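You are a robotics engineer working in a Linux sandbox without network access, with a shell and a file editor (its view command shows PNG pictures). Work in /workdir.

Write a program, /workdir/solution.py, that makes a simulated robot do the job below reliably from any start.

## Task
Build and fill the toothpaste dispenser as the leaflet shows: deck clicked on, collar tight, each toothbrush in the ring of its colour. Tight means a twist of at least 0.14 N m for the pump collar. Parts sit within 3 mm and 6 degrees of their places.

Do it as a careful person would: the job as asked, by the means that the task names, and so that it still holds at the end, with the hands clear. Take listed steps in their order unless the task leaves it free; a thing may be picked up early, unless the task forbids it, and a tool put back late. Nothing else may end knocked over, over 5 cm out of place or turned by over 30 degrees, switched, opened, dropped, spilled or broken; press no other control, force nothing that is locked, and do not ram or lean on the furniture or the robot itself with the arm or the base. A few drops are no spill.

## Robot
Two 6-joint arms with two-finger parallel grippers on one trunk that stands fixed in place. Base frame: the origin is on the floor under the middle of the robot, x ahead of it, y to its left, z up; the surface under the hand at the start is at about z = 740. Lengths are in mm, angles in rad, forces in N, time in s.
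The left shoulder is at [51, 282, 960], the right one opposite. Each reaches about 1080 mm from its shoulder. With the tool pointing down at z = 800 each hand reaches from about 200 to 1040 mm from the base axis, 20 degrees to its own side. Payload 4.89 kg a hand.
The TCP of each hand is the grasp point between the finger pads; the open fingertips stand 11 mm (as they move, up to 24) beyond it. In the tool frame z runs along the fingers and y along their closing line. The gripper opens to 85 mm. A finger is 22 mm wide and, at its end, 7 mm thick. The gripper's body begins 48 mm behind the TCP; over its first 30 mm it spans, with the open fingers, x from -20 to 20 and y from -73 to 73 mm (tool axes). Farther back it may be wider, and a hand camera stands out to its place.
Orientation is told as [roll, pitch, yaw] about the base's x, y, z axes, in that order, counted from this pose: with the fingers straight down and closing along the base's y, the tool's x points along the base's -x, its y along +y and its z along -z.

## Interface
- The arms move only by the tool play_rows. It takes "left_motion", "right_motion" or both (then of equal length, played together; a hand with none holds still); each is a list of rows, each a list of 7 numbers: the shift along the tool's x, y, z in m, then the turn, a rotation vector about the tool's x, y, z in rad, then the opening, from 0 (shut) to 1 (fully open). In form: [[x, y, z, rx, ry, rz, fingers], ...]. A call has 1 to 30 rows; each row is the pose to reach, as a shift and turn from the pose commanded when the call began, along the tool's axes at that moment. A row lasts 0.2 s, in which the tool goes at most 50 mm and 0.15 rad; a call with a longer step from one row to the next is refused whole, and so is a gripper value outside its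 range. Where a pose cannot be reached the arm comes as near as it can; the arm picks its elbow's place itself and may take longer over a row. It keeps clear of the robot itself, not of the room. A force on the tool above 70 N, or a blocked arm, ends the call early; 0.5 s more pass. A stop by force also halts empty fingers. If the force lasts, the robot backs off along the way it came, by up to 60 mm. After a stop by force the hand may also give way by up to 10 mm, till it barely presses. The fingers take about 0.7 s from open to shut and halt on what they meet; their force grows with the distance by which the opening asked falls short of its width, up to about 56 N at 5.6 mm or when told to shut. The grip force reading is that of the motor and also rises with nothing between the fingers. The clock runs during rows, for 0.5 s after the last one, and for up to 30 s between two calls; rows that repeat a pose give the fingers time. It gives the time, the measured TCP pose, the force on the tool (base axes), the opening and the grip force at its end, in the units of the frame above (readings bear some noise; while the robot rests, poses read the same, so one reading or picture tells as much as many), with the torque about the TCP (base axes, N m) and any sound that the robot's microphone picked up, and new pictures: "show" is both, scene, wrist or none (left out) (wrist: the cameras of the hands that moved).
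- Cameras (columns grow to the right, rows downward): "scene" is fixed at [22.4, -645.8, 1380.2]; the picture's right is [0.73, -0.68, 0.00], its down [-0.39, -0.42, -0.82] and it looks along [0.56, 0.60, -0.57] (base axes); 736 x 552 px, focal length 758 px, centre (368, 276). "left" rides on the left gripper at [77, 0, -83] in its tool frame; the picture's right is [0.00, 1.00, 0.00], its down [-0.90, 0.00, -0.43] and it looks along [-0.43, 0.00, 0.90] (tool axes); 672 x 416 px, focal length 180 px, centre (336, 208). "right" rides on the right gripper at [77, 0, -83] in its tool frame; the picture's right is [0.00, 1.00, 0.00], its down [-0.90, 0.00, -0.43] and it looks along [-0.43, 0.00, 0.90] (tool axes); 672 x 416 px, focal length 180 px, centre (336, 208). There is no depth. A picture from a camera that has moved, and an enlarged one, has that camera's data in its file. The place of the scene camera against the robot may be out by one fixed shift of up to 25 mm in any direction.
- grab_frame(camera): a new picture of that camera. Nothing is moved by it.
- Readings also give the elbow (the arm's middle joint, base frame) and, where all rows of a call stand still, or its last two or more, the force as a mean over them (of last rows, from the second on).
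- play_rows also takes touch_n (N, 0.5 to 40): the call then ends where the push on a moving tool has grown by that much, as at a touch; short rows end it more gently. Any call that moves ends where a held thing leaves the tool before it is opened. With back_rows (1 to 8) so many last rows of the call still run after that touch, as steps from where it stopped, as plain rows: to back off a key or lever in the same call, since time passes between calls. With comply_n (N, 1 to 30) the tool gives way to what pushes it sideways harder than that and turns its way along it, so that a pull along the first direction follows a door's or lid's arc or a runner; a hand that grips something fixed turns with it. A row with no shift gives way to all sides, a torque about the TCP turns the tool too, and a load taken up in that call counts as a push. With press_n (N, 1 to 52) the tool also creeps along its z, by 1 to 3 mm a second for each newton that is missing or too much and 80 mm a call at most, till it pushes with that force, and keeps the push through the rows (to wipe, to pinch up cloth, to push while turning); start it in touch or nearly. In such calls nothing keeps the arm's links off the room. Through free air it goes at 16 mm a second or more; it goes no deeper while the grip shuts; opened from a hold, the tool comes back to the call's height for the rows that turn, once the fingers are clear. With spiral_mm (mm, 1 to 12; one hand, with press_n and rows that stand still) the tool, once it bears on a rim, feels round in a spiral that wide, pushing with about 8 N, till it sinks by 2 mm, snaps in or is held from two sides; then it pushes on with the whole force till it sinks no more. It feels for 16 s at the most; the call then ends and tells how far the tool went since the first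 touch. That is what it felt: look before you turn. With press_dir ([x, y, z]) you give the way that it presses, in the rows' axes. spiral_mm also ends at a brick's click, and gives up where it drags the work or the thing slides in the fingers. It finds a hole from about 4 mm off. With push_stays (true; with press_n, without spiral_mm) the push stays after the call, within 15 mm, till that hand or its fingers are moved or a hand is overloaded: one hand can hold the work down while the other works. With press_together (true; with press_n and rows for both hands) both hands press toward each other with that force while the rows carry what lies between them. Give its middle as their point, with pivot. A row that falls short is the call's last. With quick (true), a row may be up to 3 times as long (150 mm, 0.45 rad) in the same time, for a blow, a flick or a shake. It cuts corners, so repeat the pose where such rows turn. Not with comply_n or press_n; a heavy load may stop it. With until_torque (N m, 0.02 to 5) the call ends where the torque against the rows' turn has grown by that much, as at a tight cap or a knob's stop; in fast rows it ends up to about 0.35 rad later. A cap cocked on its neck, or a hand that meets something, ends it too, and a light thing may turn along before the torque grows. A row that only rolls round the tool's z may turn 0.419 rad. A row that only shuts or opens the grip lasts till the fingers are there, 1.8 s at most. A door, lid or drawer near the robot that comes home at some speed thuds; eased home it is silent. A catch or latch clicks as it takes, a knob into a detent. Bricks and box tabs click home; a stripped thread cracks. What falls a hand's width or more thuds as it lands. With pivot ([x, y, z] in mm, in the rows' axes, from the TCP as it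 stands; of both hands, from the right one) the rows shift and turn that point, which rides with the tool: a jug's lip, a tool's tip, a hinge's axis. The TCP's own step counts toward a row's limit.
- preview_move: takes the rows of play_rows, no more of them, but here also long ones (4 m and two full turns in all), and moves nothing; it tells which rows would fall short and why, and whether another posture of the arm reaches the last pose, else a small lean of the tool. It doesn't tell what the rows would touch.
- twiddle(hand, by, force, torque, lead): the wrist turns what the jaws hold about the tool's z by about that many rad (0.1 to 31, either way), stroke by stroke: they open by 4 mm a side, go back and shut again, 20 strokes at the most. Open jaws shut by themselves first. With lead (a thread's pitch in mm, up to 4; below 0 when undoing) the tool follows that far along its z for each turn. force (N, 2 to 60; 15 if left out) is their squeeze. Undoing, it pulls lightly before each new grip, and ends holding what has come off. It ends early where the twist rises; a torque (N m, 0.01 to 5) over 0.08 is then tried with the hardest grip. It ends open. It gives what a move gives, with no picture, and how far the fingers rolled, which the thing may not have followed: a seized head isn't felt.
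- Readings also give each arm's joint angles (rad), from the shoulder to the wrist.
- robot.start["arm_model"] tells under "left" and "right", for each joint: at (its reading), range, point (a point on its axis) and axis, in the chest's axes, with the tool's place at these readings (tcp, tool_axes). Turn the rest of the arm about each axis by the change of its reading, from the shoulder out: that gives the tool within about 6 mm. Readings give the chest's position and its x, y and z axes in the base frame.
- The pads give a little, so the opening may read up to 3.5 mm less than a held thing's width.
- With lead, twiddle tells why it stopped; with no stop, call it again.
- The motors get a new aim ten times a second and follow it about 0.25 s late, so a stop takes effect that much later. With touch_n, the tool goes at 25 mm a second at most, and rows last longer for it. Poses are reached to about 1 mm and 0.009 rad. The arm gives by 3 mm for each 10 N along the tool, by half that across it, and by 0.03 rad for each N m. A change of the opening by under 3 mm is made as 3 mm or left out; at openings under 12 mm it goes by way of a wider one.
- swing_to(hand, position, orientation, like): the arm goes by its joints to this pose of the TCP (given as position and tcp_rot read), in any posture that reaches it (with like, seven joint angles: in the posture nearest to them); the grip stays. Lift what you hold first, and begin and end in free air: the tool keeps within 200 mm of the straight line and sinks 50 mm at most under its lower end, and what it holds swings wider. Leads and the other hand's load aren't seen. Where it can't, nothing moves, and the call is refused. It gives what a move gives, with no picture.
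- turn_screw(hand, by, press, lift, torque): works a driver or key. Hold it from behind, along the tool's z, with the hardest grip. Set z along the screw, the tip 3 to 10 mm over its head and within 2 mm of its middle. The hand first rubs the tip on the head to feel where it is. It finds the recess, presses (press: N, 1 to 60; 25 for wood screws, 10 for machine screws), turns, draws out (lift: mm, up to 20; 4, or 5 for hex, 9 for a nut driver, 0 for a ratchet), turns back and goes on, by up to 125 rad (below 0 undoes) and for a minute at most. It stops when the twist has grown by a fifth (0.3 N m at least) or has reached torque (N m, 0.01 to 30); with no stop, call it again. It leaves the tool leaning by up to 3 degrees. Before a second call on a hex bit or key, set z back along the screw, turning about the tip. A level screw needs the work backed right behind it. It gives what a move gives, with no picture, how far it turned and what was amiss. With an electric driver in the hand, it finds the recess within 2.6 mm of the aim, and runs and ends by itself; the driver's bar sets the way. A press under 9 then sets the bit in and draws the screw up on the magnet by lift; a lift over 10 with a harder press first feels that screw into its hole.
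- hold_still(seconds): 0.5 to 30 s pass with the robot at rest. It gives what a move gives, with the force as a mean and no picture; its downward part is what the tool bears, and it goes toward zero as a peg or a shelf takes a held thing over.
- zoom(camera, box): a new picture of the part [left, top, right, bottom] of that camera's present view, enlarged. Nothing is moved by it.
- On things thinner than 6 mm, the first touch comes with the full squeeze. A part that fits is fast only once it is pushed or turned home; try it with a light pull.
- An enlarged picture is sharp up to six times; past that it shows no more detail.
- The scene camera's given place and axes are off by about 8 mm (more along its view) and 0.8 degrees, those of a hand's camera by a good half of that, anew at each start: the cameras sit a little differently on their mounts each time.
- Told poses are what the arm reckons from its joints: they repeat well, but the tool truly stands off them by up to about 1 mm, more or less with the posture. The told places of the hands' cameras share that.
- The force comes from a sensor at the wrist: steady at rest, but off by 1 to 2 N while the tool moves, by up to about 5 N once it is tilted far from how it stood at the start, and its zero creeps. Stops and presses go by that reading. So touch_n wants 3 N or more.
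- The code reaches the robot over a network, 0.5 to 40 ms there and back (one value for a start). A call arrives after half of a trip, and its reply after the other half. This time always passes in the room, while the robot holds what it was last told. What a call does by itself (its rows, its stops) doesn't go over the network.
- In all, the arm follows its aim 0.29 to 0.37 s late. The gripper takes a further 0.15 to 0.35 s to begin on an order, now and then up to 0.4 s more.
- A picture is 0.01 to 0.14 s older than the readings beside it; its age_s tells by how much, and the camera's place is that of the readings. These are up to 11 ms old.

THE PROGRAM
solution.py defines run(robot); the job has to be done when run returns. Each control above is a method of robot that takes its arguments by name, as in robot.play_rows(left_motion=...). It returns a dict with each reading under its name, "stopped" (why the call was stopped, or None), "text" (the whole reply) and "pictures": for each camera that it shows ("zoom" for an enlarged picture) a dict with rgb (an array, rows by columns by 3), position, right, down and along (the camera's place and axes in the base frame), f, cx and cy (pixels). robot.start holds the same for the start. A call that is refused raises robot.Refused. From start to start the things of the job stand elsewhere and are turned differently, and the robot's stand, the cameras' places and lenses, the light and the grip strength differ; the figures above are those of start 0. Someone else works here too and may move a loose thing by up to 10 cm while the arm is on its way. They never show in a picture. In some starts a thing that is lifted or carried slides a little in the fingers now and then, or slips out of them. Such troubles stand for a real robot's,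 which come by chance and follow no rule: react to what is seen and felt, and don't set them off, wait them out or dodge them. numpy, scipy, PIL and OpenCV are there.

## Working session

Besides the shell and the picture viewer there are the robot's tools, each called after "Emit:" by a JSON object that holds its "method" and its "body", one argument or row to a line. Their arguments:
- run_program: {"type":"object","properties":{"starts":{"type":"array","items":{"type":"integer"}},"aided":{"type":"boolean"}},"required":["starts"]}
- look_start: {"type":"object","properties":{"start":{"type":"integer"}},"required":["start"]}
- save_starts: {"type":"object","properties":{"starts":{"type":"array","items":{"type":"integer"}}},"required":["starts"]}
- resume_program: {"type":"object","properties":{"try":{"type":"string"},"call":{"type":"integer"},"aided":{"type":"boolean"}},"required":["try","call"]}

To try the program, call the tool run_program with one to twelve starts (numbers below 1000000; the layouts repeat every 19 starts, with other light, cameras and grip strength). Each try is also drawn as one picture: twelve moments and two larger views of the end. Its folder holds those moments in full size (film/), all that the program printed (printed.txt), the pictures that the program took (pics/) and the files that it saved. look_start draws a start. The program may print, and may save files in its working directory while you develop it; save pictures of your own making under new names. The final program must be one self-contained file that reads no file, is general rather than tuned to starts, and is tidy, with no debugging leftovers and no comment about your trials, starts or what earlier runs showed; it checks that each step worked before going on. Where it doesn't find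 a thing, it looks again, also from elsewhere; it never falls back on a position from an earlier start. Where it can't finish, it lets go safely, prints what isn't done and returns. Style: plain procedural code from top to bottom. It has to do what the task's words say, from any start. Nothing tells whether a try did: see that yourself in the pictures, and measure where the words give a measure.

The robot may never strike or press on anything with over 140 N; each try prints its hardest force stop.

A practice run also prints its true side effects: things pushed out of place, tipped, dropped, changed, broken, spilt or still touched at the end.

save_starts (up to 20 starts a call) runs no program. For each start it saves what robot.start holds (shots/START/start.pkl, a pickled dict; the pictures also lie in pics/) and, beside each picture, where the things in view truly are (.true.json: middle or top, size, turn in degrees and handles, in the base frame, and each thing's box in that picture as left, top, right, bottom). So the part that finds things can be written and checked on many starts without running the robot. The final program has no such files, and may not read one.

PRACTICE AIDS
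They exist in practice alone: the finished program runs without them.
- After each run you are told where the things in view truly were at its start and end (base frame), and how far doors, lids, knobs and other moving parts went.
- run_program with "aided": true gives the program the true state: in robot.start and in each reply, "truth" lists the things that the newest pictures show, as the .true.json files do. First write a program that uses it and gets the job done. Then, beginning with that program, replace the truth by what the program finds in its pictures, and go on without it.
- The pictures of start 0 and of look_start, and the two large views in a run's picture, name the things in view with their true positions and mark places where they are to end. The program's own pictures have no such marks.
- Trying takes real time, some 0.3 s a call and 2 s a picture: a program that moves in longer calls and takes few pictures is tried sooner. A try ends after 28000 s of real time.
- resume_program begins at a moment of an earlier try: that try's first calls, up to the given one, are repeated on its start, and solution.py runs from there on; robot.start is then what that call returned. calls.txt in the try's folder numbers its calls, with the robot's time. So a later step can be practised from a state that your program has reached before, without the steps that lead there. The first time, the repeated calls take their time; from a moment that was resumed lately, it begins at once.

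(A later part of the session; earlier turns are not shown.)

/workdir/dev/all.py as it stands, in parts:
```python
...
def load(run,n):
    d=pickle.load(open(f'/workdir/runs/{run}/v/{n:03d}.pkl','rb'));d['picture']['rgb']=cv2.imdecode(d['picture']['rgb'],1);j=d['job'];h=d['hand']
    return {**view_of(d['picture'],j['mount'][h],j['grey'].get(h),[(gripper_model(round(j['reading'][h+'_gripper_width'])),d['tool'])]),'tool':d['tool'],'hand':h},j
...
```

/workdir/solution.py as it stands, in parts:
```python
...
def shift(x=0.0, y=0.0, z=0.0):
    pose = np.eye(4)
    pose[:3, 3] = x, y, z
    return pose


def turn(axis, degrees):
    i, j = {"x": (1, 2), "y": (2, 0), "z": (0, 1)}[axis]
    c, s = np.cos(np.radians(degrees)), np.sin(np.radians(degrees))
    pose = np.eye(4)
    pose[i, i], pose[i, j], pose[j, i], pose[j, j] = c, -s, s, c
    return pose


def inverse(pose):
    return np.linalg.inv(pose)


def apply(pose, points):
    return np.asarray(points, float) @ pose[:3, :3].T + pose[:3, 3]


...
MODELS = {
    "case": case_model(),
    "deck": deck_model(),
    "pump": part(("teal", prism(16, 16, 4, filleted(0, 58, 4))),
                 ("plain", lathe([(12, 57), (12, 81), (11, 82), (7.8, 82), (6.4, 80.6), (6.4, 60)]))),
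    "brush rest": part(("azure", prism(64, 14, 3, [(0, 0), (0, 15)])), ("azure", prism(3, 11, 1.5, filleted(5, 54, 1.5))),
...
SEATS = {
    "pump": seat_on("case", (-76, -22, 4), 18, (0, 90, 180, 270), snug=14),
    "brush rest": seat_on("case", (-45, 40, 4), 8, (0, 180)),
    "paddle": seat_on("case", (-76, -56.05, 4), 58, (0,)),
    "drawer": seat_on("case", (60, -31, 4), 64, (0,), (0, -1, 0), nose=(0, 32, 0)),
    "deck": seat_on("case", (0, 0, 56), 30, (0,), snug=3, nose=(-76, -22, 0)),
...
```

Emit:
{"method": "run_program", "body": {
  "starts": [212,213,214,215,216,217,218,219,220,221,222,223]
}}

```text
start 212: the program ran to its end; ended at 1403 s after 757 calls; force stops 0; side effects: none; picture: runs/037_start212/film.png
truly, at the start (base frame, mm): dispenser case middle [638.0, -153.0, 771.0], turned -103.0 degrees; brush rest middle [605.0, 46.0, 767.0], turned 21.0 degrees; paste pump middle [793.0, 148.0, 781.0], turned -79.0 degrees; push paddle middle [486.0, 281.0, 772.0], turned -112.0 degrees; floss drawer middle [448.0, 94.0, 755.0], turned -105.0 degrees; mint toothpaste middle [753.0, 237.0, 753.0], turned -126.0 degrees; red toothbrush middle [627.0, -488.0, 837.0], turned -88.0 degrees; yellow toothbrush middle [623.0, -398.0, 837.0], turned -88.0 degrees; green toothbrush middle [628.0, -533.0, 837.0], turned -88.0 degrees; blue toothbrush middle [625.0, -443.0, 837.0], turned -88.0 degrees; small beaker middle [424.0, -533.0, 779.0], turned 5.0 degrees; small beaker middle [528.0, -466.0, 779.0], turned 159.0 degrees; soap holder middle [426.0, -402.0, 748.0], turned 148.0 degrees; amber soap middle [490.0, -320.0, 752.0], turned -29.0 degrees; top deck middle [449.0, -107.0, 756.0], turned -88.0 degrees; pump collar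 middle [583.0, 117.0, 748.0], turned -90.0 degrees
truly, at the end (base frame, mm): dispenser case middle [638.0, -154.0, 771.0], turned -102.0 degrees; brush rest middle [687.0, -119.0, 771.0], turned 78.0 degrees; paste pump middle [633.0, -76.0, 785.0], turned 167.0 degrees; push paddle middle [600.0, -68.0, 772.0], turned -103.0 degrees; floss drawer middle [586.0, -205.0, 759.0], turned -102.0 degrees; mint toothpaste middle [633.0, -75.0, 881.0], turned 77.0 degrees; red toothbrush middle [695.0, -68.0, 840.0], turned -102.0 degrees; yellow toothbrush middle [688.0, -102.0, 840.0], turned -102.0 degrees; green toothbrush middle [681.0, -135.0, 840.0], turned -103.0 degrees; blue toothbrush middle [673.0, -168.0, 840.0], turned -102.0 degrees; small beaker middle [650.0, -242.0, 847.0], turned 52.0 degrees; small beaker middle [591.0, -231.0, 847.0], turned 176.0 degrees; soap holder middle [610.0, -150.0, 816.0], turned 78.0 degrees; amber soap middle [610.0, -150.0, 824.0], turned -103.0 degrees; top deck middle [638.0, -154.0, 812.0], turned -102.0 degrees; pump collar middle [633.0, -76.0, 817.0], turned -97.0 degrees
The dispenser is built and filled.

start 213: the program ran to its end; ended at 1459 s after 764 calls; force stops 0; side effects: none; picture: runs/037_start213/film.png
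truly, at the start (base frame, mm): dispenser case middle [610.0, -28.0, 771.0], turned -93.0 degrees; brush rest middle [445.0, 273.0, 767.0], turned -10.0 degrees; paste pump middle [769.0, -64.0, 781.0], turned -145.0 degrees; push paddle middle [513.0, 413.0, 772.0], turned -111.0 degrees; floss drawer middle [654.0, 176.0, 755.0], turned -137.0 degrees; mint toothpaste middle [529.0, 178.0, 753.0], turned 51.0 degrees; red toothbrush middle [621.0, -357.0, 837.0], turned -111.0 degrees; yellow toothbrush middle [653.0, -272.0, 837.0], turned -111.0 degrees; green toothbrush middle [606.0, -399.0, 837.0], turned -111.0 degrees; blue toothbrush middle [637.0, -315.0, 837.0], turned -111.0 degrees; small beaker middle [522.0, -338.0, 779.0], turned -162.0 degrees; small beaker middle [741.0, -364.0, 779.0], turned 99.0 degrees; soap holder middle [508.0, -244.0, 748.0], turned -13.0 degrees; amber soap middle [448.0, -367.0, 752.0], turned -93.0 degrees; top deck middle [458.0, -26.0, 756.0], turned -90.0 degrees; pump collar middle [689.0, 280.0, 748.0], turned 3.0 degrees
truly, at the end (base frame, mm): dispenser case middle [609.0, -30.0, 771.0], turned -93.0 degrees; brush rest middle [651.0, 13.0, 771.0], turned -93.0 degrees; paste pump middle [591.0, 47.0, 785.0], turned -94.0 degrees; push paddle middle [557.0, 49.0, 772.0], turned -93.0 degrees; floss drawer middle [566.0, -88.0, 759.0], turned -93.0 degrees; mint toothpaste middle [591.0, 47.0, 881.0], turned 87.0 degrees; red toothbrush middle [651.0, 64.0, 840.0], turned -93.0 degrees; yellow toothbrush middle [650.0, 29.0, 840.0], turned -94.0 degrees; green toothbrush middle [647.0, -4.0, 840.0], turned -93.0 degrees; blue toothbrush middle [646.0, -38.0, 840.0], turned -94.0 degrees; small beaker middle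 [573.0, -112.0, 847.0], turned -137.0 degrees; small beaker middle [635.0, -115.0, 847.0], turned 78.0 degrees; soap holder middle [581.0, -31.0, 816.0], turned -93.0 degrees; amber soap middle [581.0, -31.0, 824.0], turned -93.0 degrees; top deck middle [609.0, -30.0, 812.0], turned -93.0 degrees; pump collar middle [591.0, 47.0, 817.0], turned 4.0 degrees
The dispenser is built and filled.

start 214: the program ran to its end; ended at 1686 s after 873 calls; force stops 0; side effects: none; picture: runs/037_start214/film.png
truly, at the start (base frame, mm): dispenser case middle [593.0, 14.0, 771.0], turned -86.0 degrees; brush rest middle [750.0, 310.0, 767.0], turned -81.0 degrees; paste pump middle [620.0, 283.0, 781.0], turned 77.0 degrees; push paddle middle [452.0, 372.0, 772.0], turned -94.0 degrees; floss drawer middle [469.0, 259.0, 755.0], turned -141.0 degrees; mint toothpaste middle [707.0, 111.0, 753.0], turned -179.0 degrees; red toothbrush middle [691.0, -351.0, 837.0], turned -61.0 degrees; yellow toothbrush middle [647.0, -273.0, 837.0], turned -61.0 degrees; green toothbrush middle [713.0, -391.0, 837.0], turned -61.0 degrees; blue toothbrush middle [669.0, -312.0, 837.0], turned -61.0 degrees; small beaker middle [546.0, -195.0, 779.0], turned 30.0 degrees; small beaker middle [414.0, -111.0, 779.0], turned 104.0 degrees; soap holder middle [493.0, -296.0, 748.0], turned -1.0 degrees; amber soap middle [430.0, -362.0, 752.0], turned 7.0 degrees; top deck middle [430.0, 65.0, 756.0], turned -88.0 degrees; pump collar middle [639.0, 429.0, 748.0], turned -162.0 degrees
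truly, at the end (base frame, mm): dispenser case middle [595.0, 14.0, 771.0], turned -85.0 degrees; brush rest middle [631.0, 62.0, 771.0], turned -85.0 degrees; paste pump middle [567.0, 88.0, 785.0], turned 3.0 degrees; push paddle middle [533.0, 86.0, 772.0], turned -85.0 degrees; floss drawer middle [561.0, -49.0, 759.0], turned -85.0 degrees; mint toothpaste middle [567.0, 88.0, 881.0], turned 95.0 degrees; red toothbrush middle [625.0, 113.0, 840.0], turned -85.0 degrees; yellow toothbrush middle [627.0, 79.0, 840.0], turned -87.0 degrees; green toothbrush middle [630.0, 45.0, 840.0], turned -86.0 degrees; blue toothbrush middle [634.0, 11.0, 840.0], turned -86.0 degrees; small beaker middle [571.0, -72.0, 847.0], turned 32.0 degrees; small beaker middle [633.0, -67.0, 847.0], turned 91.0 degrees; soap holder middle [568.0, 10.0, 816.0], turned 95.0 degrees; amber soap middle [569.0, 9.0, 824.0], turned 94.0 degrees; top deck middle [595.0, 14.0, 812.0], turned -85.0 degrees; pump collar middle [567.0, 88.0, 817.0], turned 174.0 degrees
The dispenser is built and filled.

start 215: the program ran to its end; ended at 1491 s after 794 calls; force stops 0; side effects: none; picture: runs/037_start215/film.png
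truly, at the start (base frame, mm): dispenser case middle [742.0, -39.0, 771.0], turned -106.0 degrees; brush rest middle [857.0, 193.0, 767.0], turned 150.0 degrees; paste pump middle [687.0, 132.0, 781.0], turned 6.0 degrees; push paddle middle [637.0, 381.0, 772.0], turned -101.0 degrees; floss drawer middle [578.0, 148.0, 755.0], turned 4.0 degrees; mint toothpaste middle [546.0, 442.0, 753.0], turned 148.0 degrees; red toothbrush middle [802.0, -403.0, 837.0], turned -95.0 degrees; yellow toothbrush middle [809.0, -313.0, 837.0], turned -95.0 degrees; green toothbrush middle [798.0, -448.0, 837.0], turned -95.0 degrees; blue toothbrush middle [805.0, -358.0, 837.0], turned -95.0 degrees; small beaker middle [712.0, -250.0, 779.0], turned -169.0 degrees; small beaker middle [701.0, -402.0, 779.0], turned -158.0 degrees; soap holder middle [604.0, -314.0, 748.0], turned 52.0 degrees; amber soap middle [502.0, -309.0, 752.0], turned -106.0 degrees; top deck middle [547.0, -94.0, 756.0], turned -90.0 degrees; pump collar middle [742.0, 264.0, 748.0], turned -147.0 degrees
truly, at the end (base frame, mm): dispenser case middle [743.0, -41.0, 771.0], turned -105.0 degrees; brush rest middle [793.0, -8.0, 771.0], turned 75.0 degrees; paste pump middle [742.0, 38.0, 785.0], turned -17.0 degrees; push paddle middle [708.0, 47.0, 772.0], turned -105.0 degrees; floss drawer middle [689.0, -89.0, 759.0], turned -105.0 degrees; mint toothpaste middle [742.0, 39.0, 881.0], turned 75.0 degrees; red toothbrush middle [804.0, 42.0, 840.0], turned -105.0 degrees; yellow toothbrush middle [795.0, 9.0, 840.0], turned -106.0 degrees; green toothbrush middle [786.0, -24.0, 840.0], turned -105.0 degrees; blue toothbrush middle [777.0, -55.0, 840.0], turned -105.0 degrees; small beaker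 middle [751.0, -130.0, 847.0], turned -165.0 degrees; small beaker middle [691.0, -115.0, 847.0], turned -138.0 degrees; soap holder middle [715.0, -35.0, 816.0], turned 75.0 degrees; amber soap middle [715.0, -36.0, 824.0], turned -105.0 degrees; top deck middle [743.0, -41.0, 812.0], turned -105.0 degrees; pump collar middle [742.0, 38.0, 817.0], turned 165.0 degrees
The dispenser is built and filled.

start 216: the program ran to its end; ended at 1470 s after 768 calls; force stops 0; side effects: none; picture: runs/037_start216/film.png
truly, at the start (base frame, mm): dispenser case middle [757.0, 11.0, 771.0], turned -112.0 degrees; brush rest middle [811.0, 405.0, 767.0], turned 144.0 degrees; paste pump middle [615.0, 252.0, 781.0], turned 48.0 degrees; push paddle middle [610.0, 425.0, 772.0], turned -90.0 degrees; floss drawer middle [513.0, 249.0, 755.0], turned -26.0 degrees; mint toothpaste middle [521.0, 489.0, 753.0], turned 172.0 degrees; red toothbrush middle [779.0, -265.0, 837.0], turned -81.0 degrees; yellow toothbrush middle [764.0, -176.0, 837.0], turned -81.0 degrees; green toothbrush middle [786.0, -309.0, 837.0], turned -81.0 degrees; blue toothbrush middle [771.0, -220.0, 837.0], turned -81.0 degrees; small beaker middle [916.0, -400.0, 779.0], turned 161.0 degrees; small beaker middle [920.0, -275.0, 779.0], turned 178.0 degrees; soap holder middle [563.0, -368.0, 748.0], turned -90.0 degrees; amber soap middle [569.0, -261.0, 752.0], turned -168.0 degrees; top deck middle [556.0, 39.0, 756.0], turned -87.0 degrees; pump collar middle [817.0, 231.0, 748.0], turned 152.0 degrees
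truly, at the end (base frame, mm): dispenser case middle [758.0, 10.0, 771.0], turned -112.0 degrees; brush rest middle [812.0, 36.0, 771.0], turned 67.0 degrees; paste pump middle [767.0, 89.0, 785.0], turned 157.0 degrees; push paddle middle [735.0, 101.0, 772.0], turned -112.0 degrees; floss drawer middle [699.0, -31.0, 759.0], turned -112.0 degrees; mint toothpaste middle [767.0, 89.0, 881.0], turned 68.0 degrees; red toothbrush middle [830.0, 85.0, 840.0], turned -113.0 degrees; yellow toothbrush middle [816.0, 53.0, 840.0], turned -113.0 degrees; green toothbrush middle [804.0, 21.0, 840.0], turned -112.0 degrees; blue toothbrush middle [791.0, -9.0, 840.0], turned -112.0 degrees; small beaker middle [698.0, -56.0, 847.0], turned -177.0 degrees; small beaker middle [755.0, -80.0, 847.0], turned -172.0 degrees; soap holder middle [731.0, 19.0, 816.0], turned -112.0 degrees; amber soap middle [732.0, 19.0, 824.0], turned -113.0 degrees; top deck middle [758.0, 10.0, 812.0], turned -112.0 degrees; pump collar middle [767.0, 89.0, 817.0], turned 152.0 degrees
The dispenser is built and filled.

start 217: the program ran to its end; ended at 1611 s after 827 calls; force stops 0; side effects: none; picture: runs/037_start217/film.png
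truly, at the start (base frame, mm): dispenser case middle [625.0, -144.0, 771.0], turned -81.0 degrees; brush rest middle [660.0, 134.0, 767.0], turned -170.0 degrees; paste pump middle [636.0, 61.0, 781.0], turned -10.0 degrees; push paddle middle [490.0, 263.0, 772.0], turned -91.0 degrees; floss drawer middle [713.0, 256.0, 755.0], turned 68.0 degrees; mint toothpaste middle [460.0, 155.0, 753.0], turned -79.0 degrees; red toothbrush middle [721.0, -415.0, 837.0], turned -94.0 degrees; yellow toothbrush middle [728.0, -325.0, 837.0], turned -94.0 degrees; green toothbrush middle [718.0, -460.0, 837.0], turned -94.0 degrees; blue toothbrush middle [724.0, -370.0, 837.0], turned -94.0 degrees; small beaker middle [444.0, -368.0, 779.0], turned 41.0 degrees; small beaker middle [699.0, -605.0, 779.0], turned -12.0 degrees; soap holder middle [594.0, -440.0, 748.0], turned 107.0 degrees; amber soap middle [502.0, -538.0, 752.0], turned -28.0 degrees; top deck middle [449.0, -80.0, 756.0], turned -93.0 degrees; pump collar middle [411.0, 318.0, 748.0], turned -141.0 degrees
truly, at the end (base frame, mm): dispenser case middle [627.0, -145.0, 771.0], turned -81.0 degrees; brush rest middle [659.0, -94.0, 771.0], turned -81.0 degrees; paste pump middle [593.0, -73.0, 785.0], turned -81.0 degrees; push paddle middle [560.0, -79.0, 772.0], turned -81.0 degrees; floss drawer middle [597.0, -211.0, 759.0], turned -81.0 degrees; mint toothpaste middle [593.0, -73.0, 881.0], turned 99.0 degrees; red toothbrush middle [649.0, -45.0, 840.0], turned -81.0 degrees; yellow toothbrush middle [655.0, -77.0, 840.0], turned -81.0 degrees; green toothbrush middle [660.0, -112.0, 840.0], turned -81.0 degrees; blue toothbrush middle [665.0, -144.0, 840.0], turned -82.0 degrees; small beaker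 middle [671.0, -223.0, 847.0], turned -33.0 degrees; small beaker middle [609.0, -232.0, 847.0], turned 28.0 degrees; soap holder middle [599.0, -151.0, 816.0], turned 99.0 degrees; amber soap middle [599.0, -152.0, 824.0], turned 100.0 degrees; top deck middle [627.0, -145.0, 812.0], turned -81.0 degrees; pump collar middle [593.0, -73.0, 817.0], turned -172.0 degrees
The dispenser is built and filled.

start 218: the program ran to its end; ended at 1680 s after 850 calls; force stops 0; side effects: none; picture: runs/037_start218/film.png
truly, at the start (base frame, mm): dispenser case middle [773.0, -212.0, 771.0], turned 79.0 degrees; brush rest middle [898.0, -21.0, 767.0], turned 85.0 degrees; paste pump middle [906.0, 262.0, 781.0], turned 28.0 degrees; push paddle middle [566.0, 259.0, 772.0], turned -107.0 degrees; floss drawer middle [703.0, 103.0, 755.0], turned -58.0 degrees; mint toothpaste middle [872.0, 111.0, 753.0], turned 96.0 degrees; red toothbrush middle [872.0, -488.0, 837.0], turned -86.0 degrees; yellow toothbrush middle [866.0, -399.0, 837.0], turned -86.0 degrees; green toothbrush middle [875.0, -533.0, 837.0], turned -86.0 degrees; blue toothbrush middle [869.0, -444.0, 837.0], turned -86.0 degrees; small beaker middle [802.0, -614.0, 779.0], turned 150.0 degrees; small beaker middle [712.0, -503.0, 779.0], turned 12.0 degrees; soap holder middle [571.0, -468.0, 748.0], turned -34.0 degrees; amber soap middle [676.0, -573.0, 752.0], turned 176.0 degrees; top deck middle [601.0, -192.0, 756.0], turned -90.0 degrees; pump collar middle [668.0, -23.0, 748.0], turned -97.0 degrees
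truly, at the end (base frame, mm): dispenser case middle [752.0, -214.0, 771.0], turned 79.0 degrees; brush rest middle [704.0, -251.0, 771.0], turned 79.0 degrees; paste pump middle [759.0, -293.0, 785.0], turned -11.0 degrees; push paddle middle [792.0, -300.0, 772.0], turned 79.0 degrees; floss drawer middle [802.0, -163.0, 759.0], turned 79.0 degrees; mint toothpaste middle [759.0, -293.0, 881.0], turned 79.0 degrees; red toothbrush middle [696.0, -302.0, 840.0], turned 79.0 degrees; yellow toothbrush middle [704.0, -268.0, 840.0], turned 80.0 degrees; green toothbrush middle [709.0, -234.0, 840.0], turned 80.0 degrees; blue toothbrush middle [717.0, -202.0, 840.0], turned 79.0 degrees; small beaker middle [798.0, -138.0, 847.0], turned -176.0 degrees; small beaker middle [737.0, -126.0, 847.0], turned 46.0 degrees; soap holder middle [779.0, -218.0, 816.0], turned -101.0 degrees; amber soap middle [780.0, -218.0, 824.0], turned -101.0 degrees; top deck middle [752.0, -214.0, 812.0], turned 79.0 degrees; pump collar middle [759.0, -293.0, 817.0], turned -72.0 degrees
The dispenser is built and filled.

start 219: the program ran to its end; ended at 1476 s after 794 calls; force stops 0; side effects: none; picture: runs/037_start219/film.png
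truly, at the start (base frame, mm): dispenser case middle [653.0, -93.0, 771.0], turned -97.0 degrees; brush rest middle [634.0, 125.0, 767.0], turned 121.0 degrees; paste pump middle [476.0, 244.0, 781.0], turned -44.0 degrees; push paddle middle [542.0, 269.0, 772.0], turned -87.0 degrees; floss drawer middle [501.0, 125.0, 755.0], turned -149.0 degrees; mint toothpaste middle [538.0, 383.0, 753.0], turned 105.0 degrees; red toothbrush middle [649.0, -353.0, 837.0], turned -86.0 degrees; yellow toothbrush middle [643.0, -263.0, 837.0], turned -86.0 degrees; green toothbrush middle [651.0, -397.0, 837.0], turned -86.0 degrees; blue toothbrush middle [646.0, -308.0, 837.0], turned -86.0 degrees; small beaker middle [502.0, -293.0, 779.0], turned -27.0 degrees; small beaker middle [470.0, -471.0, 779.0], turned -149.0 degrees; soap holder middle [408.0, -309.0, 748.0], turned -123.0 degrees; amber soap middle [785.0, -432.0, 752.0], turned -55.0 degrees; top deck middle [458.0, -81.0, 756.0], turned -77.0 degrees; pump collar middle [415.0, 166.0, 748.0], turned 107.0 degrees
truly, at the end (base frame, mm): dispenser case middle [653.0, -94.0, 771.0], turned -96.0 degrees; brush rest middle [698.0, -53.0, 771.0], turned 84.0 degrees; paste pump middle [639.0, -16.0, 785.0], turned -97.0 degrees; push paddle middle [605.0, -12.0, 772.0], turned -96.0 degrees; floss drawer middle [607.0, -149.0, 759.0], turned -96.0 degrees; mint toothpaste middle [639.0, -15.0, 881.0], turned 83.0 degrees; red toothbrush middle [701.0, -3.0, 840.0], turned -97.0 degrees; yellow toothbrush middle [698.0, -37.0, 840.0], turned -97.0 degrees; green toothbrush middle [693.0, -71.0, 840.0], turned -97.0 degrees; blue toothbrush middle [690.0, -104.0, 840.0], turned -97.0 degrees; small beaker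 middle [613.0, -175.0, 847.0], turned -13.0 degrees; small beaker middle [674.0, -181.0, 847.0], turned -98.0 degrees; soap holder middle [625.0, -93.0, 816.0], turned -96.0 degrees; amber soap middle [625.0, -94.0, 824.0], turned -96.0 degrees; top deck middle [653.0, -94.0, 812.0], turned -96.0 degrees; pump collar middle [639.0, -16.0, 817.0], turned 98.0 degrees
The dispenser is built and filled.

start 220: the program ran to its end; ended at 1531 s after 814 calls; force stops 0; side effects: none; picture: runs/037_start220/film.png
truly, at the start (base frame, mm): dispenser case middle [757.0, 0.0, 771.0], turned -93.0 degrees; brush rest middle [881.0, 212.0, 767.0], turned -72.0 degrees; paste pump middle [876.0, -4.0, 781.0], turned -172.0 degrees; push paddle middle [691.0, 439.0, 772.0], turned -104.0 degrees; floss drawer middle [580.0, 456.0, 755.0], turned -156.0 degrees; mint toothpaste middle [735.0, 253.0, 753.0], turned -19.0 degrees; red toothbrush middle [879.0, -356.0, 837.0], turned -81.0 degrees; yellow toothbrush middle [865.0, -267.0, 837.0], turned -81.0 degrees; green toothbrush middle [887.0, -400.0, 837.0], turned -81.0 degrees; blue toothbrush middle [872.0, -311.0, 837.0], turned -81.0 degrees; small beaker middle [703.0, -397.0, 779.0], turned 25.0 degrees; small beaker middle [552.0, -183.0, 779.0], turned 10.0 degrees; soap holder middle [585.0, -327.0, 748.0], turned -81.0 degrees; amber soap middle [712.0, -268.0, 752.0], turned -123.0 degrees; top deck middle [604.0, 2.0, 756.0], turned -89.0 degrees; pump collar middle [621.0, 243.0, 748.0], turned 148.0 degrees
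truly, at the end (base frame, mm): dispenser case middle [758.0, -1.0, 771.0], turned -92.0 degrees; brush rest middle [799.0, 42.0, 771.0], turned -92.0 degrees; push paddle middle [705.0, 77.0, 772.0], turned -92.0 degrees; floss drawer middle [716.0, -60.0, 759.0], turned -92.0 degrees; mint toothpaste middle [738.0, 75.0, 881.0], turned 88.0 degrees; red toothbrush middle [798.0, 94.0, 840.0], turned -92.0 degrees; yellow toothbrush middle [797.0, 59.0, 840.0], turned -92.0 degrees; green toothbrush middle [795.0, 25.0, 840.0], turned -92.0 degrees; blue toothbrush middle [794.0, -9.0, 840.0], turned -92.0 degrees; small beaker middle [723.0, -84.0, 847.0], turned 61.0 degrees; small beaker middle [786.0, -86.0, 847.0], turned -88.0 degrees; soap holder middle [729.0, -2.0, 816.0], turned -92.0 degrees; amber soap middle [730.0, -2.0, 824.0], turned -92.0 degrees; top deck middle [758.0, -1.0, 812.0], turned -92.0 degrees; pump collar middle [738.0, 75.0, 817.0], turned 133.0 degrees
The dispenser is built and filled.

start 221: the program ran to its end; ended at 1511 s after 806 calls; force stops 0; side effects: none; picture: runs/037_start221/film.png
truly, at the start (base frame, mm): dispenser case middle [750.0, -81.0, 771.0], turned -93.0 degrees; brush rest middle [769.0, 235.0, 767.0], turned -161.0 degrees; paste pump middle [741.0, 329.0, 781.0], turned -139.0 degrees; push paddle middle [559.0, 298.0, 772.0], turned -92.0 degrees; floss drawer middle [543.0, 103.0, 755.0], turned -180.0 degrees; mint toothpaste middle [607.0, 424.0, 753.0], turned 111.0 degrees; red toothbrush middle [770.0, -354.0, 837.0], turned -100.0 degrees; yellow toothbrush middle [786.0, -265.0, 837.0], turned -100.0 degrees; green toothbrush middle [763.0, -398.0, 837.0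], turned -100.0 degrees; blue toothbrush middle [778.0, -309.0, 837.0], turned -100.0 degrees; small beaker middle [963.0, -350.0, 779.0], turned -27.0 degrees; small beaker middle [856.0, -515.0, 779.0], turned -50.0 degrees; soap holder middle [629.0, -464.0, 748.0], turned 174.0 degrees; amber soap middle [653.0, -324.0, 752.0], turned -106.0 degrees; top deck middle [561.0, -118.0, 756.0], turned -90.0 degrees; pump collar middle [803.0, 113.0, 748.0], turned 72.0 degrees
truly, at the end (base frame, mm): dispenser case middle [751.0, -82.0, 771.0], turned -93.0 degrees; brush rest middle [793.0, -39.0, 771.0], turned -93.0 degrees; paste pump middle [733.0, -5.0, 785.0], turned 86.0 degrees; push paddle middle [698.0, -3.0, 772.0], turned -93.0 degrees; floss drawer middle [708.0, -140.0, 759.0], turned -93.0 degrees; mint toothpaste middle [733.0, -5.0, 881.0], turned 87.0 degrees; red toothbrush middle [794.0, 12.0, 840.0], turned -93.0 degrees; yellow toothbrush middle [792.0, -22.0, 840.0], turned -93.0 degrees; green toothbrush middle [789.0, -56.0, 840.0], turned -93.0 degrees; blue toothbrush middle [787.0, -89.0, 840.0], turned -93.0 degrees; small beaker middle [777.0, -167.0, 847.0], turned -9.0 degrees; small beaker middle [715.0, -164.0, 847.0], turned -31.0 degrees; soap holder middle [722.0, -82.0, 816.0], turned -93.0 degrees; amber soap middle [723.0, -84.0, 824.0], turned -92.0 degrees; top deck middle [751.0, -82.0, 812.0], turned -93.0 degrees; pump collar middle [733.0, -5.0, 817.0], turned 136.0 degrees
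The dispenser is built and filled.

start 222: the program ran to its end; ended at 1634 s after 841 calls; force stops 0; side effects: none; picture: runs/037_start222/film.png
truly, at the start (base frame, mm): dispenser case middle [762.0, -46.0, 771.0], turned 87.0 degrees; brush rest middle [564.0, 145.0, 767.0], turned 13.0 degrees; paste pump middle [787.0, 301.0, 781.0], turned 38.0 degrees; push paddle middle [597.0, 407.0, 772.0], turned -101.0 degrees; floss drawer middle [729.0, 209.0, 755.0], turned -73.0 degrees; mint toothpaste middle [574.0, 223.0, 753.0], turned -157.0 degrees; red toothbrush middle [806.0, -321.0, 837.0], turned -91.0 degrees; yellow toothbrush middle [809.0, -231.0, 837.0], turned -91.0 degrees; green toothbrush middle [805.0, -366.0, 837.0], turned -91.0 degrees; blue toothbrush middle [808.0, -276.0, 837.0], turned -91.0 degrees; small beaker middle [616.0, -225.0, 779.0], turned -74.0 degrees; small beaker middle [733.0, -314.0, 779.0], turned -75.0 degrees; soap holder middle [897.0, -364.0, 748.0], turned -117.0 degrees; amber soap middle [841.0, -476.0, 752.0], turned 98.0 degrees; top deck middle [591.0, -29.0, 756.0], turned -96.0 degrees; pump collar middle [802.0, 131.0, 748.0], turned -91.0 degrees
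truly, at the end (base frame, mm): dispenser case middle [735.0, -40.0, 771.0], turned 103.0 degrees; brush rest middle [707.0, -92.0, 771.0], turned 103.0 degrees; paste pump middle [774.0, -108.0, 785.0], turned -78.0 degrees; push paddle middle [807.0, -101.0, 772.0], turned 103.0 degrees; floss drawer middle [761.0, 28.0, 759.0], turned 103.0 degrees; mint toothpaste middle [774.0, -109.0, 881.0], turned 103.0 degrees; red toothbrush middle [720.0, -142.0, 840.0], turned 103.0 degrees; yellow toothbrush middle [713.0, -108.0, 840.0], turned 104.0 degrees; green toothbrush middle [705.0, -75.0, 840.0], turned 104.0 degrees; blue toothbrush middle [698.0, -43.0, 840.0], turned 103.0 degrees; small beaker middle [747.0, 49.0, 847.0], turned -56.0 degrees; small beaker middle [686.0, 35.0, 847.0], turned -47.0 degrees; soap holder middle [762.0, -31.0, 816.0], turned 103.0 degrees; amber soap middle [762.0, -32.0, 824.0], turned 104.0 degrees; top deck middle [735.0, -40.0, 812.0], turned 103.0 degrees; pump collar middle [774.0, -108.0, 817.0], turned -122.0 degrees
The dispenser is built and filled.

start 223: the program ran to its end; ended at 1589 s after 828 calls; force stops 0; side effects: none; picture: runs/037_start223/film.png
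truly, at the start (base frame, mm): dispenser case middle [665.0, -69.0, 771.0], turned 93.0 degrees; brush rest middle [712.0, 227.0, 767.0], turned -95.0 degrees; paste pump middle [805.0, 117.0, 781.0], turned 36.0 degrees; push paddle middle [528.0, 203.0, 772.0], turned -87.0 degrees; floss drawer middle [496.0, 41.0, 755.0], turned -6.0 degrees; mint toothpaste middle [648.0, 132.0, 753.0], turned -65.0 degrees; red toothbrush middle [749.0, -334.0, 837.0], turned -71.0 degrees; yellow toothbrush middle [719.0, -249.0, 837.0], turned -71.0 degrees; green toothbrush middle [764.0, -377.0, 837.0], turned -71.0 degrees; blue toothbrush middle [734.0, -292.0, 837.0], turned -71.0 degrees; small beaker middle [528.0, -325.0, 779.0], turned -73.0 degrees; small beaker middle [492.0, -495.0, 779.0], turned -81.0 degrees; soap holder middle [605.0, -427.0, 748.0], turned -140.0 degrees; amber soap middle [645.0, -577.0, 752.0], turned 132.0 degrees; top deck middle [503.0, -144.0, 756.0], turned -94.0 degrees; pump collar middle [455.0, 195.0, 748.0], turned 117.0 degrees
truly, at the end (base frame, mm): dispenser case middle [651.0, -70.0, 771.0], turned 94.0 degrees; brush rest middle [614.0, -117.0, 771.0], turned -87.0 degrees; paste pump middle [678.0, -144.0, 785.0], turned 3.0 degrees; push paddle middle [712.0, -142.0, 772.0], turned 94.0 degrees; floss drawer middle [687.0, -6.0, 759.0], turned 94.0 degrees; mint toothpaste middle [679.0, -144.0, 881.0], turned 94.0 degrees; red toothbrush middle [620.0, -168.0, 840.0], turned 94.0 degrees; yellow toothbrush middle [617.0, -133.0, 840.0], turned 91.0 degrees; green toothbrush middle [616.0, -99.0, 840.0], turned 91.0 degrees; blue toothbrush middle [613.0, -65.0, 840.0], turned 91.0 degrees; small beaker middle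 [677.0, 17.0, 847.0], turned -59.0 degrees; small beaker middle [615.0, 12.0, 847.0], turned -33.0 degrees; soap holder middle [679.0, -66.0, 816.0], turned -86.0 degrees; amber soap middle [678.0, -67.0, 824.0], turned 94.0 degrees; top deck middle [651.0, -70.0, 812.0], turned 94.0 degrees; pump collar middle [678.0, -144.0, 817.0], turned 105.0 degrees
The dispenser is built and filled.
```

```bash
cd /workdir && cat > tmp/chk.py <<'E'
import numpy as np
# case; rest; pump; paddle; drawer; tube; red; yellow; green; blue; beaker; beaker; holder; soap; deck; collar  (x y yaw; all z equal the seated heights)
D={212:"638 -154 -102;687 -119 78;633 -76 167;600 -68 -103;586 -205 -102;633 -75 77;695 -68 -102;688 -102 -102;681 -135 -103;673 -168 -102;650 -242 0;591 -231 0;610 -150 78;610 -150 -103;638 -154 -102;633 -76 0",
213:"609 -30 -93;651 13 -93;591 47 -94;557 49 -93;566 -88 -93;591 47 87;651 64 -93;650 29 -94;647 -4 -93;646 -38 -94;573 -112 0;635 -115 0;581 -31 -93;581 -31 -93;609 -30 -93;591 47 0",
214:"595 14 -85;631 62 -85;567 88 3;533 86 -85;561 -49 -85;567 88 95;625 113 -85;627 79 -87;630 45 -86;634 11 -86;571 -72 0;633 -67 0;568 10 95;569 9 94;595 14 -85;567 88 0",
215:"743 -41 -105;793 -8 75;742 38 -17;708 47 -105;689 -89 -105;742 39 75;804 42 -105;795 9 -106;786 -24 -105;777 -55 -105;751 -130 0;691 -115 0;715 -35 75;715 -36 -105;743 -41 -105;742 38 0",
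216:"758 10 -112;812 36 67;767 89 157;735 101 -112;699 -31 -112;767 89 68;830 85 -113;816 53 -113;804 21 -112;791 -9 -112;698 -56 0;755 -80 0;731 19 -112;732 19 -113;758 10 -112;767 89 0",
217:"627 -145 -81;659 -94 -81;593 -73 -81;560 -79 -81;597 -211 -81;593 -73 99;649 -45 -81;655 -77 -81;660 -112 -81;665 -144 -82;671 -223 0;609 -232 0;599 -151 99;599 -152 100;627 -145 -81;593 -73 0",
218:"752 -214 79;704 -251 79;759 -293 -11;792 -300 79;802 -163 79;759 -293 79;696 -302 79;704 -268 80;709 -234 80;717 -202 79;798 -138 0;737 -126 0;779 -218 -101;780 -218 -101;752 -214 79;759 -293 0",
219:"653 -94 -96;698 -53 84;639 -16 -97;605 -12 -96;607 -149 -96;639 -15 83;701 -3 -97;698 -37 -97;693 -71 -97;690 -104 -97;613 -175 0;674 -181 0;625 -93 -96;625 -94 -96;653 -94 -96;639 -16 0",
220:"758 -1 -92;799 42 -92;738 75 -92;705 77 -92;716 -60 -92;738 75 88;798 94 -92;797 59 -92;795 25 -92;794 -9 -92;723 -84 0;786 -86 0;729 -2 -92;730 -2 -92;758 -1 -92;738 75 0",
221:"751 -82 -93;793 -39 -93;733 -5 86;698 -3 -93;708 -140 -93;733 -5 87;794 12 -93;792 -22 -93;789 -56 -93;787 -89 -93;777 -167 0;715 -164 0;722 -82 -93;723 -84 -92;751 -82 -93;733 -5 0",
222:"735 -40 103;707 -92 103;774 -108 -78;807 -101 103;761 28 103;774 -109 103;720 -142 103;713 -108 104;705 -75 104;698 -43 103;747 49 0;686 35 0;762 -31 103;762 -32 104;735 -40 103;774 -108 0",
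223:"651 -70 94;614 -117 -87;678 -144 3;712 -142 94;687 -6 94;679 -144 94;620 -168 94;617 -133 91;616 -99 91;613 -65 91;677 17 0;615 12 0;679 -66 -86;678 -67 94;651 -70 94;678 -144 0"}
import solution as S
names="brush rest,pump,paddle,drawer,tube,red brush,yellow brush,green brush,blue brush,first beaker,first beaker,soap holder,soap,deck,collar".split(',')
mod=dict(zip(names,[180,90,360,360,180,360,360,360,360,0,0,180,180,360,0]))
def seat(n): return np.eye(4) if n=='case' else seat(S.SEATS[n]['parent'])@S.SEATS[n]['poses'][0]
for k,t in D.items():
    R=np.array([r.split() for r in t.split(';')],float);C=S.shift(*R[0,:2])@S.turn('z',R[0,2]);out=[]
    for n,r in zip(names,R[1:]):
        p=S.apply(S.inverse(C),[*r[:2],0])[:2];q=S.apply(seat(n),S.MODELS[n]['middle'])[:2]
        if 'beaker' in n: p[1]=abs(p[1])
        out.append((np.linalg.norm(p-q),abs((r[2]-R[0,2]+mod[n]/2)%mod[n]-mod[n]/2) if mod[n] else 0,n))
    a=max(out);b=max(out,key=lambda o:o[1]);print(k,'worst %.1f mm (%s), %.0f deg (%s)'%(a[0],a[2],b[1],b[2]))
E
PYTHONDONTWRITEBYTECODE=1 PYTHONPATH=. python3 tmp/chk.py; ls runs/037_start214; head -5 runs/037_start214/calls.txt | cut -c1-250; for d in runs/037*; do echo $d $(grep -ci "left the tool" $d/calls.txt) $(grep -ci thud $d/calls.txt); done; awk '{print $3,$4,$5,$6}' runs/037*/calls.txt | sort | uniq -c | sort -rn | head
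```

```text
calls.txt
film
film.png
pics
printed.txt
solution.py
1 0.1 s grab_frame
2 0.1 s grab_frame
3 1.2 s play_rows
4 2.2 s play_rows
5 6.6 s play_rows
runs/037_start212 0 0
runs/037_start213 0 0
runs/037_start214 0 0
runs/037_start215 0 0
runs/037_start216 0 0
runs/037_start217 0 0
runs/037_start218 0 0
runs/037_start219 0 0
runs/037_start220 0 0
runs/037_start221 0 0
runs/037_start222 0 0
runs/037_start223 0 0
   6441 s play_rows  
   2593 s zoom  
    658 s hold_still  
     24 s grab_frame  Traceback (most recent call last):
  File "/workdir/tmp/chk.py", line 15, in <module>
    import solution as S
  File "/workdir/solution.py", line 9, in <module>
    import cv2
ModuleNotFoundError: No module named 'cv2'
```

View /workdir/runs/037_start217/film.png

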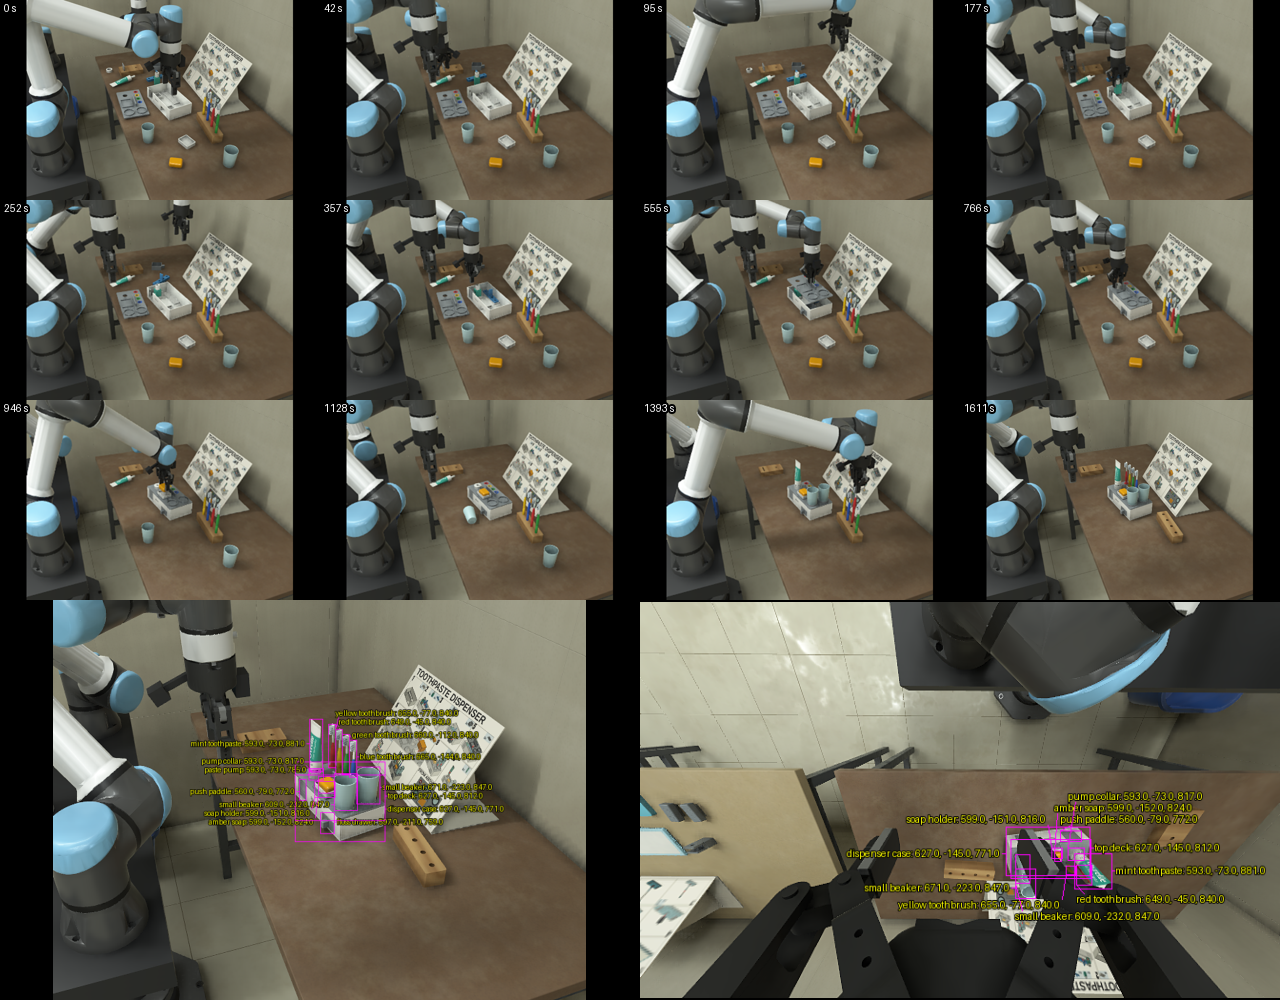

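```bash
cd /workdir && sed -i 's/^import solution as S/import sys; sys.path.insert(0,"\/workdir"); import solution as S/' tmp/chk.py && PYTHONDONTWRITEBYTECODE=1 python3 tmp/chk.py; ls runs/037_start217/pics | wc -l; ls runs/037_start217/pics | head -8; cat runs/037_start217/pics/$(ls runs/037_start217/pics | grep json | sed -n 8p) | head -c 700
```

```text
212 worst 1.5 mm (first beaker), 1 deg (pump)
213 worst 1.0 mm (yellow brush), 1 deg (pump)
214 worst 1.8 mm (soap), 2 deg (pump)
215 worst 1.6 mm (blue brush), 2 deg (pump)
216 worst 1.3 mm (red brush), 1 deg (brush rest)
217 worst 1.1 mm (yellow brush), 1 deg (blue brush)
218 worst 1.3 mm (red brush), 1 deg (yellow brush)
219 worst 1.4 mm (yellow brush), 1 deg (pump)
220 worst 1.6 mm (green brush), 0 deg (brush rest)
221 worst 1.5 mm (blue brush), 1 deg (pump)
222 worst 1.2 mm (brush rest), 1 deg (pump)
223 worst 1.7 mm (yellow brush), 3 deg (yellow brush)
470
000_left.json
000_left.png
000_right.json
000_right.png
000_scene.json
000_scene.png
001_left.json
001_left.png
{"position": [448.4, -51.3, 1081.4], "right": [0.7072, 0.707, -0.0013], "down": [0.6375, -0.6372, 0.4331], "along": [0.3054, -0.3071, -0.9013], "f": 351.0, "cx": 348.7, "cy": 384.8, "age_s": 0.028}
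```

```bash
cd /workdir && cat > tmp/lost.py <<'E'
import glob,json,numpy as np,cv2,sys
ev=[]
for d in sorted(glob.glob('/workdir/runs/037*')):
    F=sorted(glob.glob(d+'/pics/*zoom*.json')) or sorted(glob.glob(d+'/pics/*.json'))[5:]
    J=[json.load(open(f)) for f in F]
    wide=[abs(j['position'][2]-1153)<8 and abs(j['right'][1])>0.999 and abs(j['along'][2]+0.9)<0.02 and abs(j['cx']*2-cv2.imread(f[:-4]+'png').shape[1])<12 for j,f in zip(J,F)]
    starts=[k for k in range(1,len(J)) if wide[k] and not wide[k-1] and k>34]
    print(d[-3:],len(J),starts)
    ev+=[(d[-3:],F,k) for k in starts]
rows=[]
for s,F,k in ev:
    r=[]
    for i in (k-2,k-1,k,k+1,k+3):
        im=cv2.imread(F[i][:-4]+'png');sc=min(300/im.shape[1],190/im.shape[0]);im=cv2.resize(im,None,fx=sc,fy=sc,interpolation=cv2.INTER_AREA)
        t=np.zeros((192,302,3),np.uint8);t[:im.shape[0],:im.shape[1]]=im;cv2.putText(t,f'{s}:{i}',(3,14),0,0.5,(0,255,255),1);r.append(t)
    rows.append(np.hstack(r))
for n in range(0,len(rows),6): cv2.imwrite(f'/workdir/tmp/lost{n//6}.png',np.vstack(rows[n:n+6]))
print(len(rows))
E
python3 tmp/lost.py
```

```text
212 204 []
213 205 []
214 233 [160, 172]
215 210 [62]
216 207 [63]
217 230 [40, 125, 131, 143]
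218 230 [37, 127, 142, 160, 196]
219 213 [62]
220 215 [124]
221 216 [79, 93]
222 209 [58]
223 221 [145]
19
```

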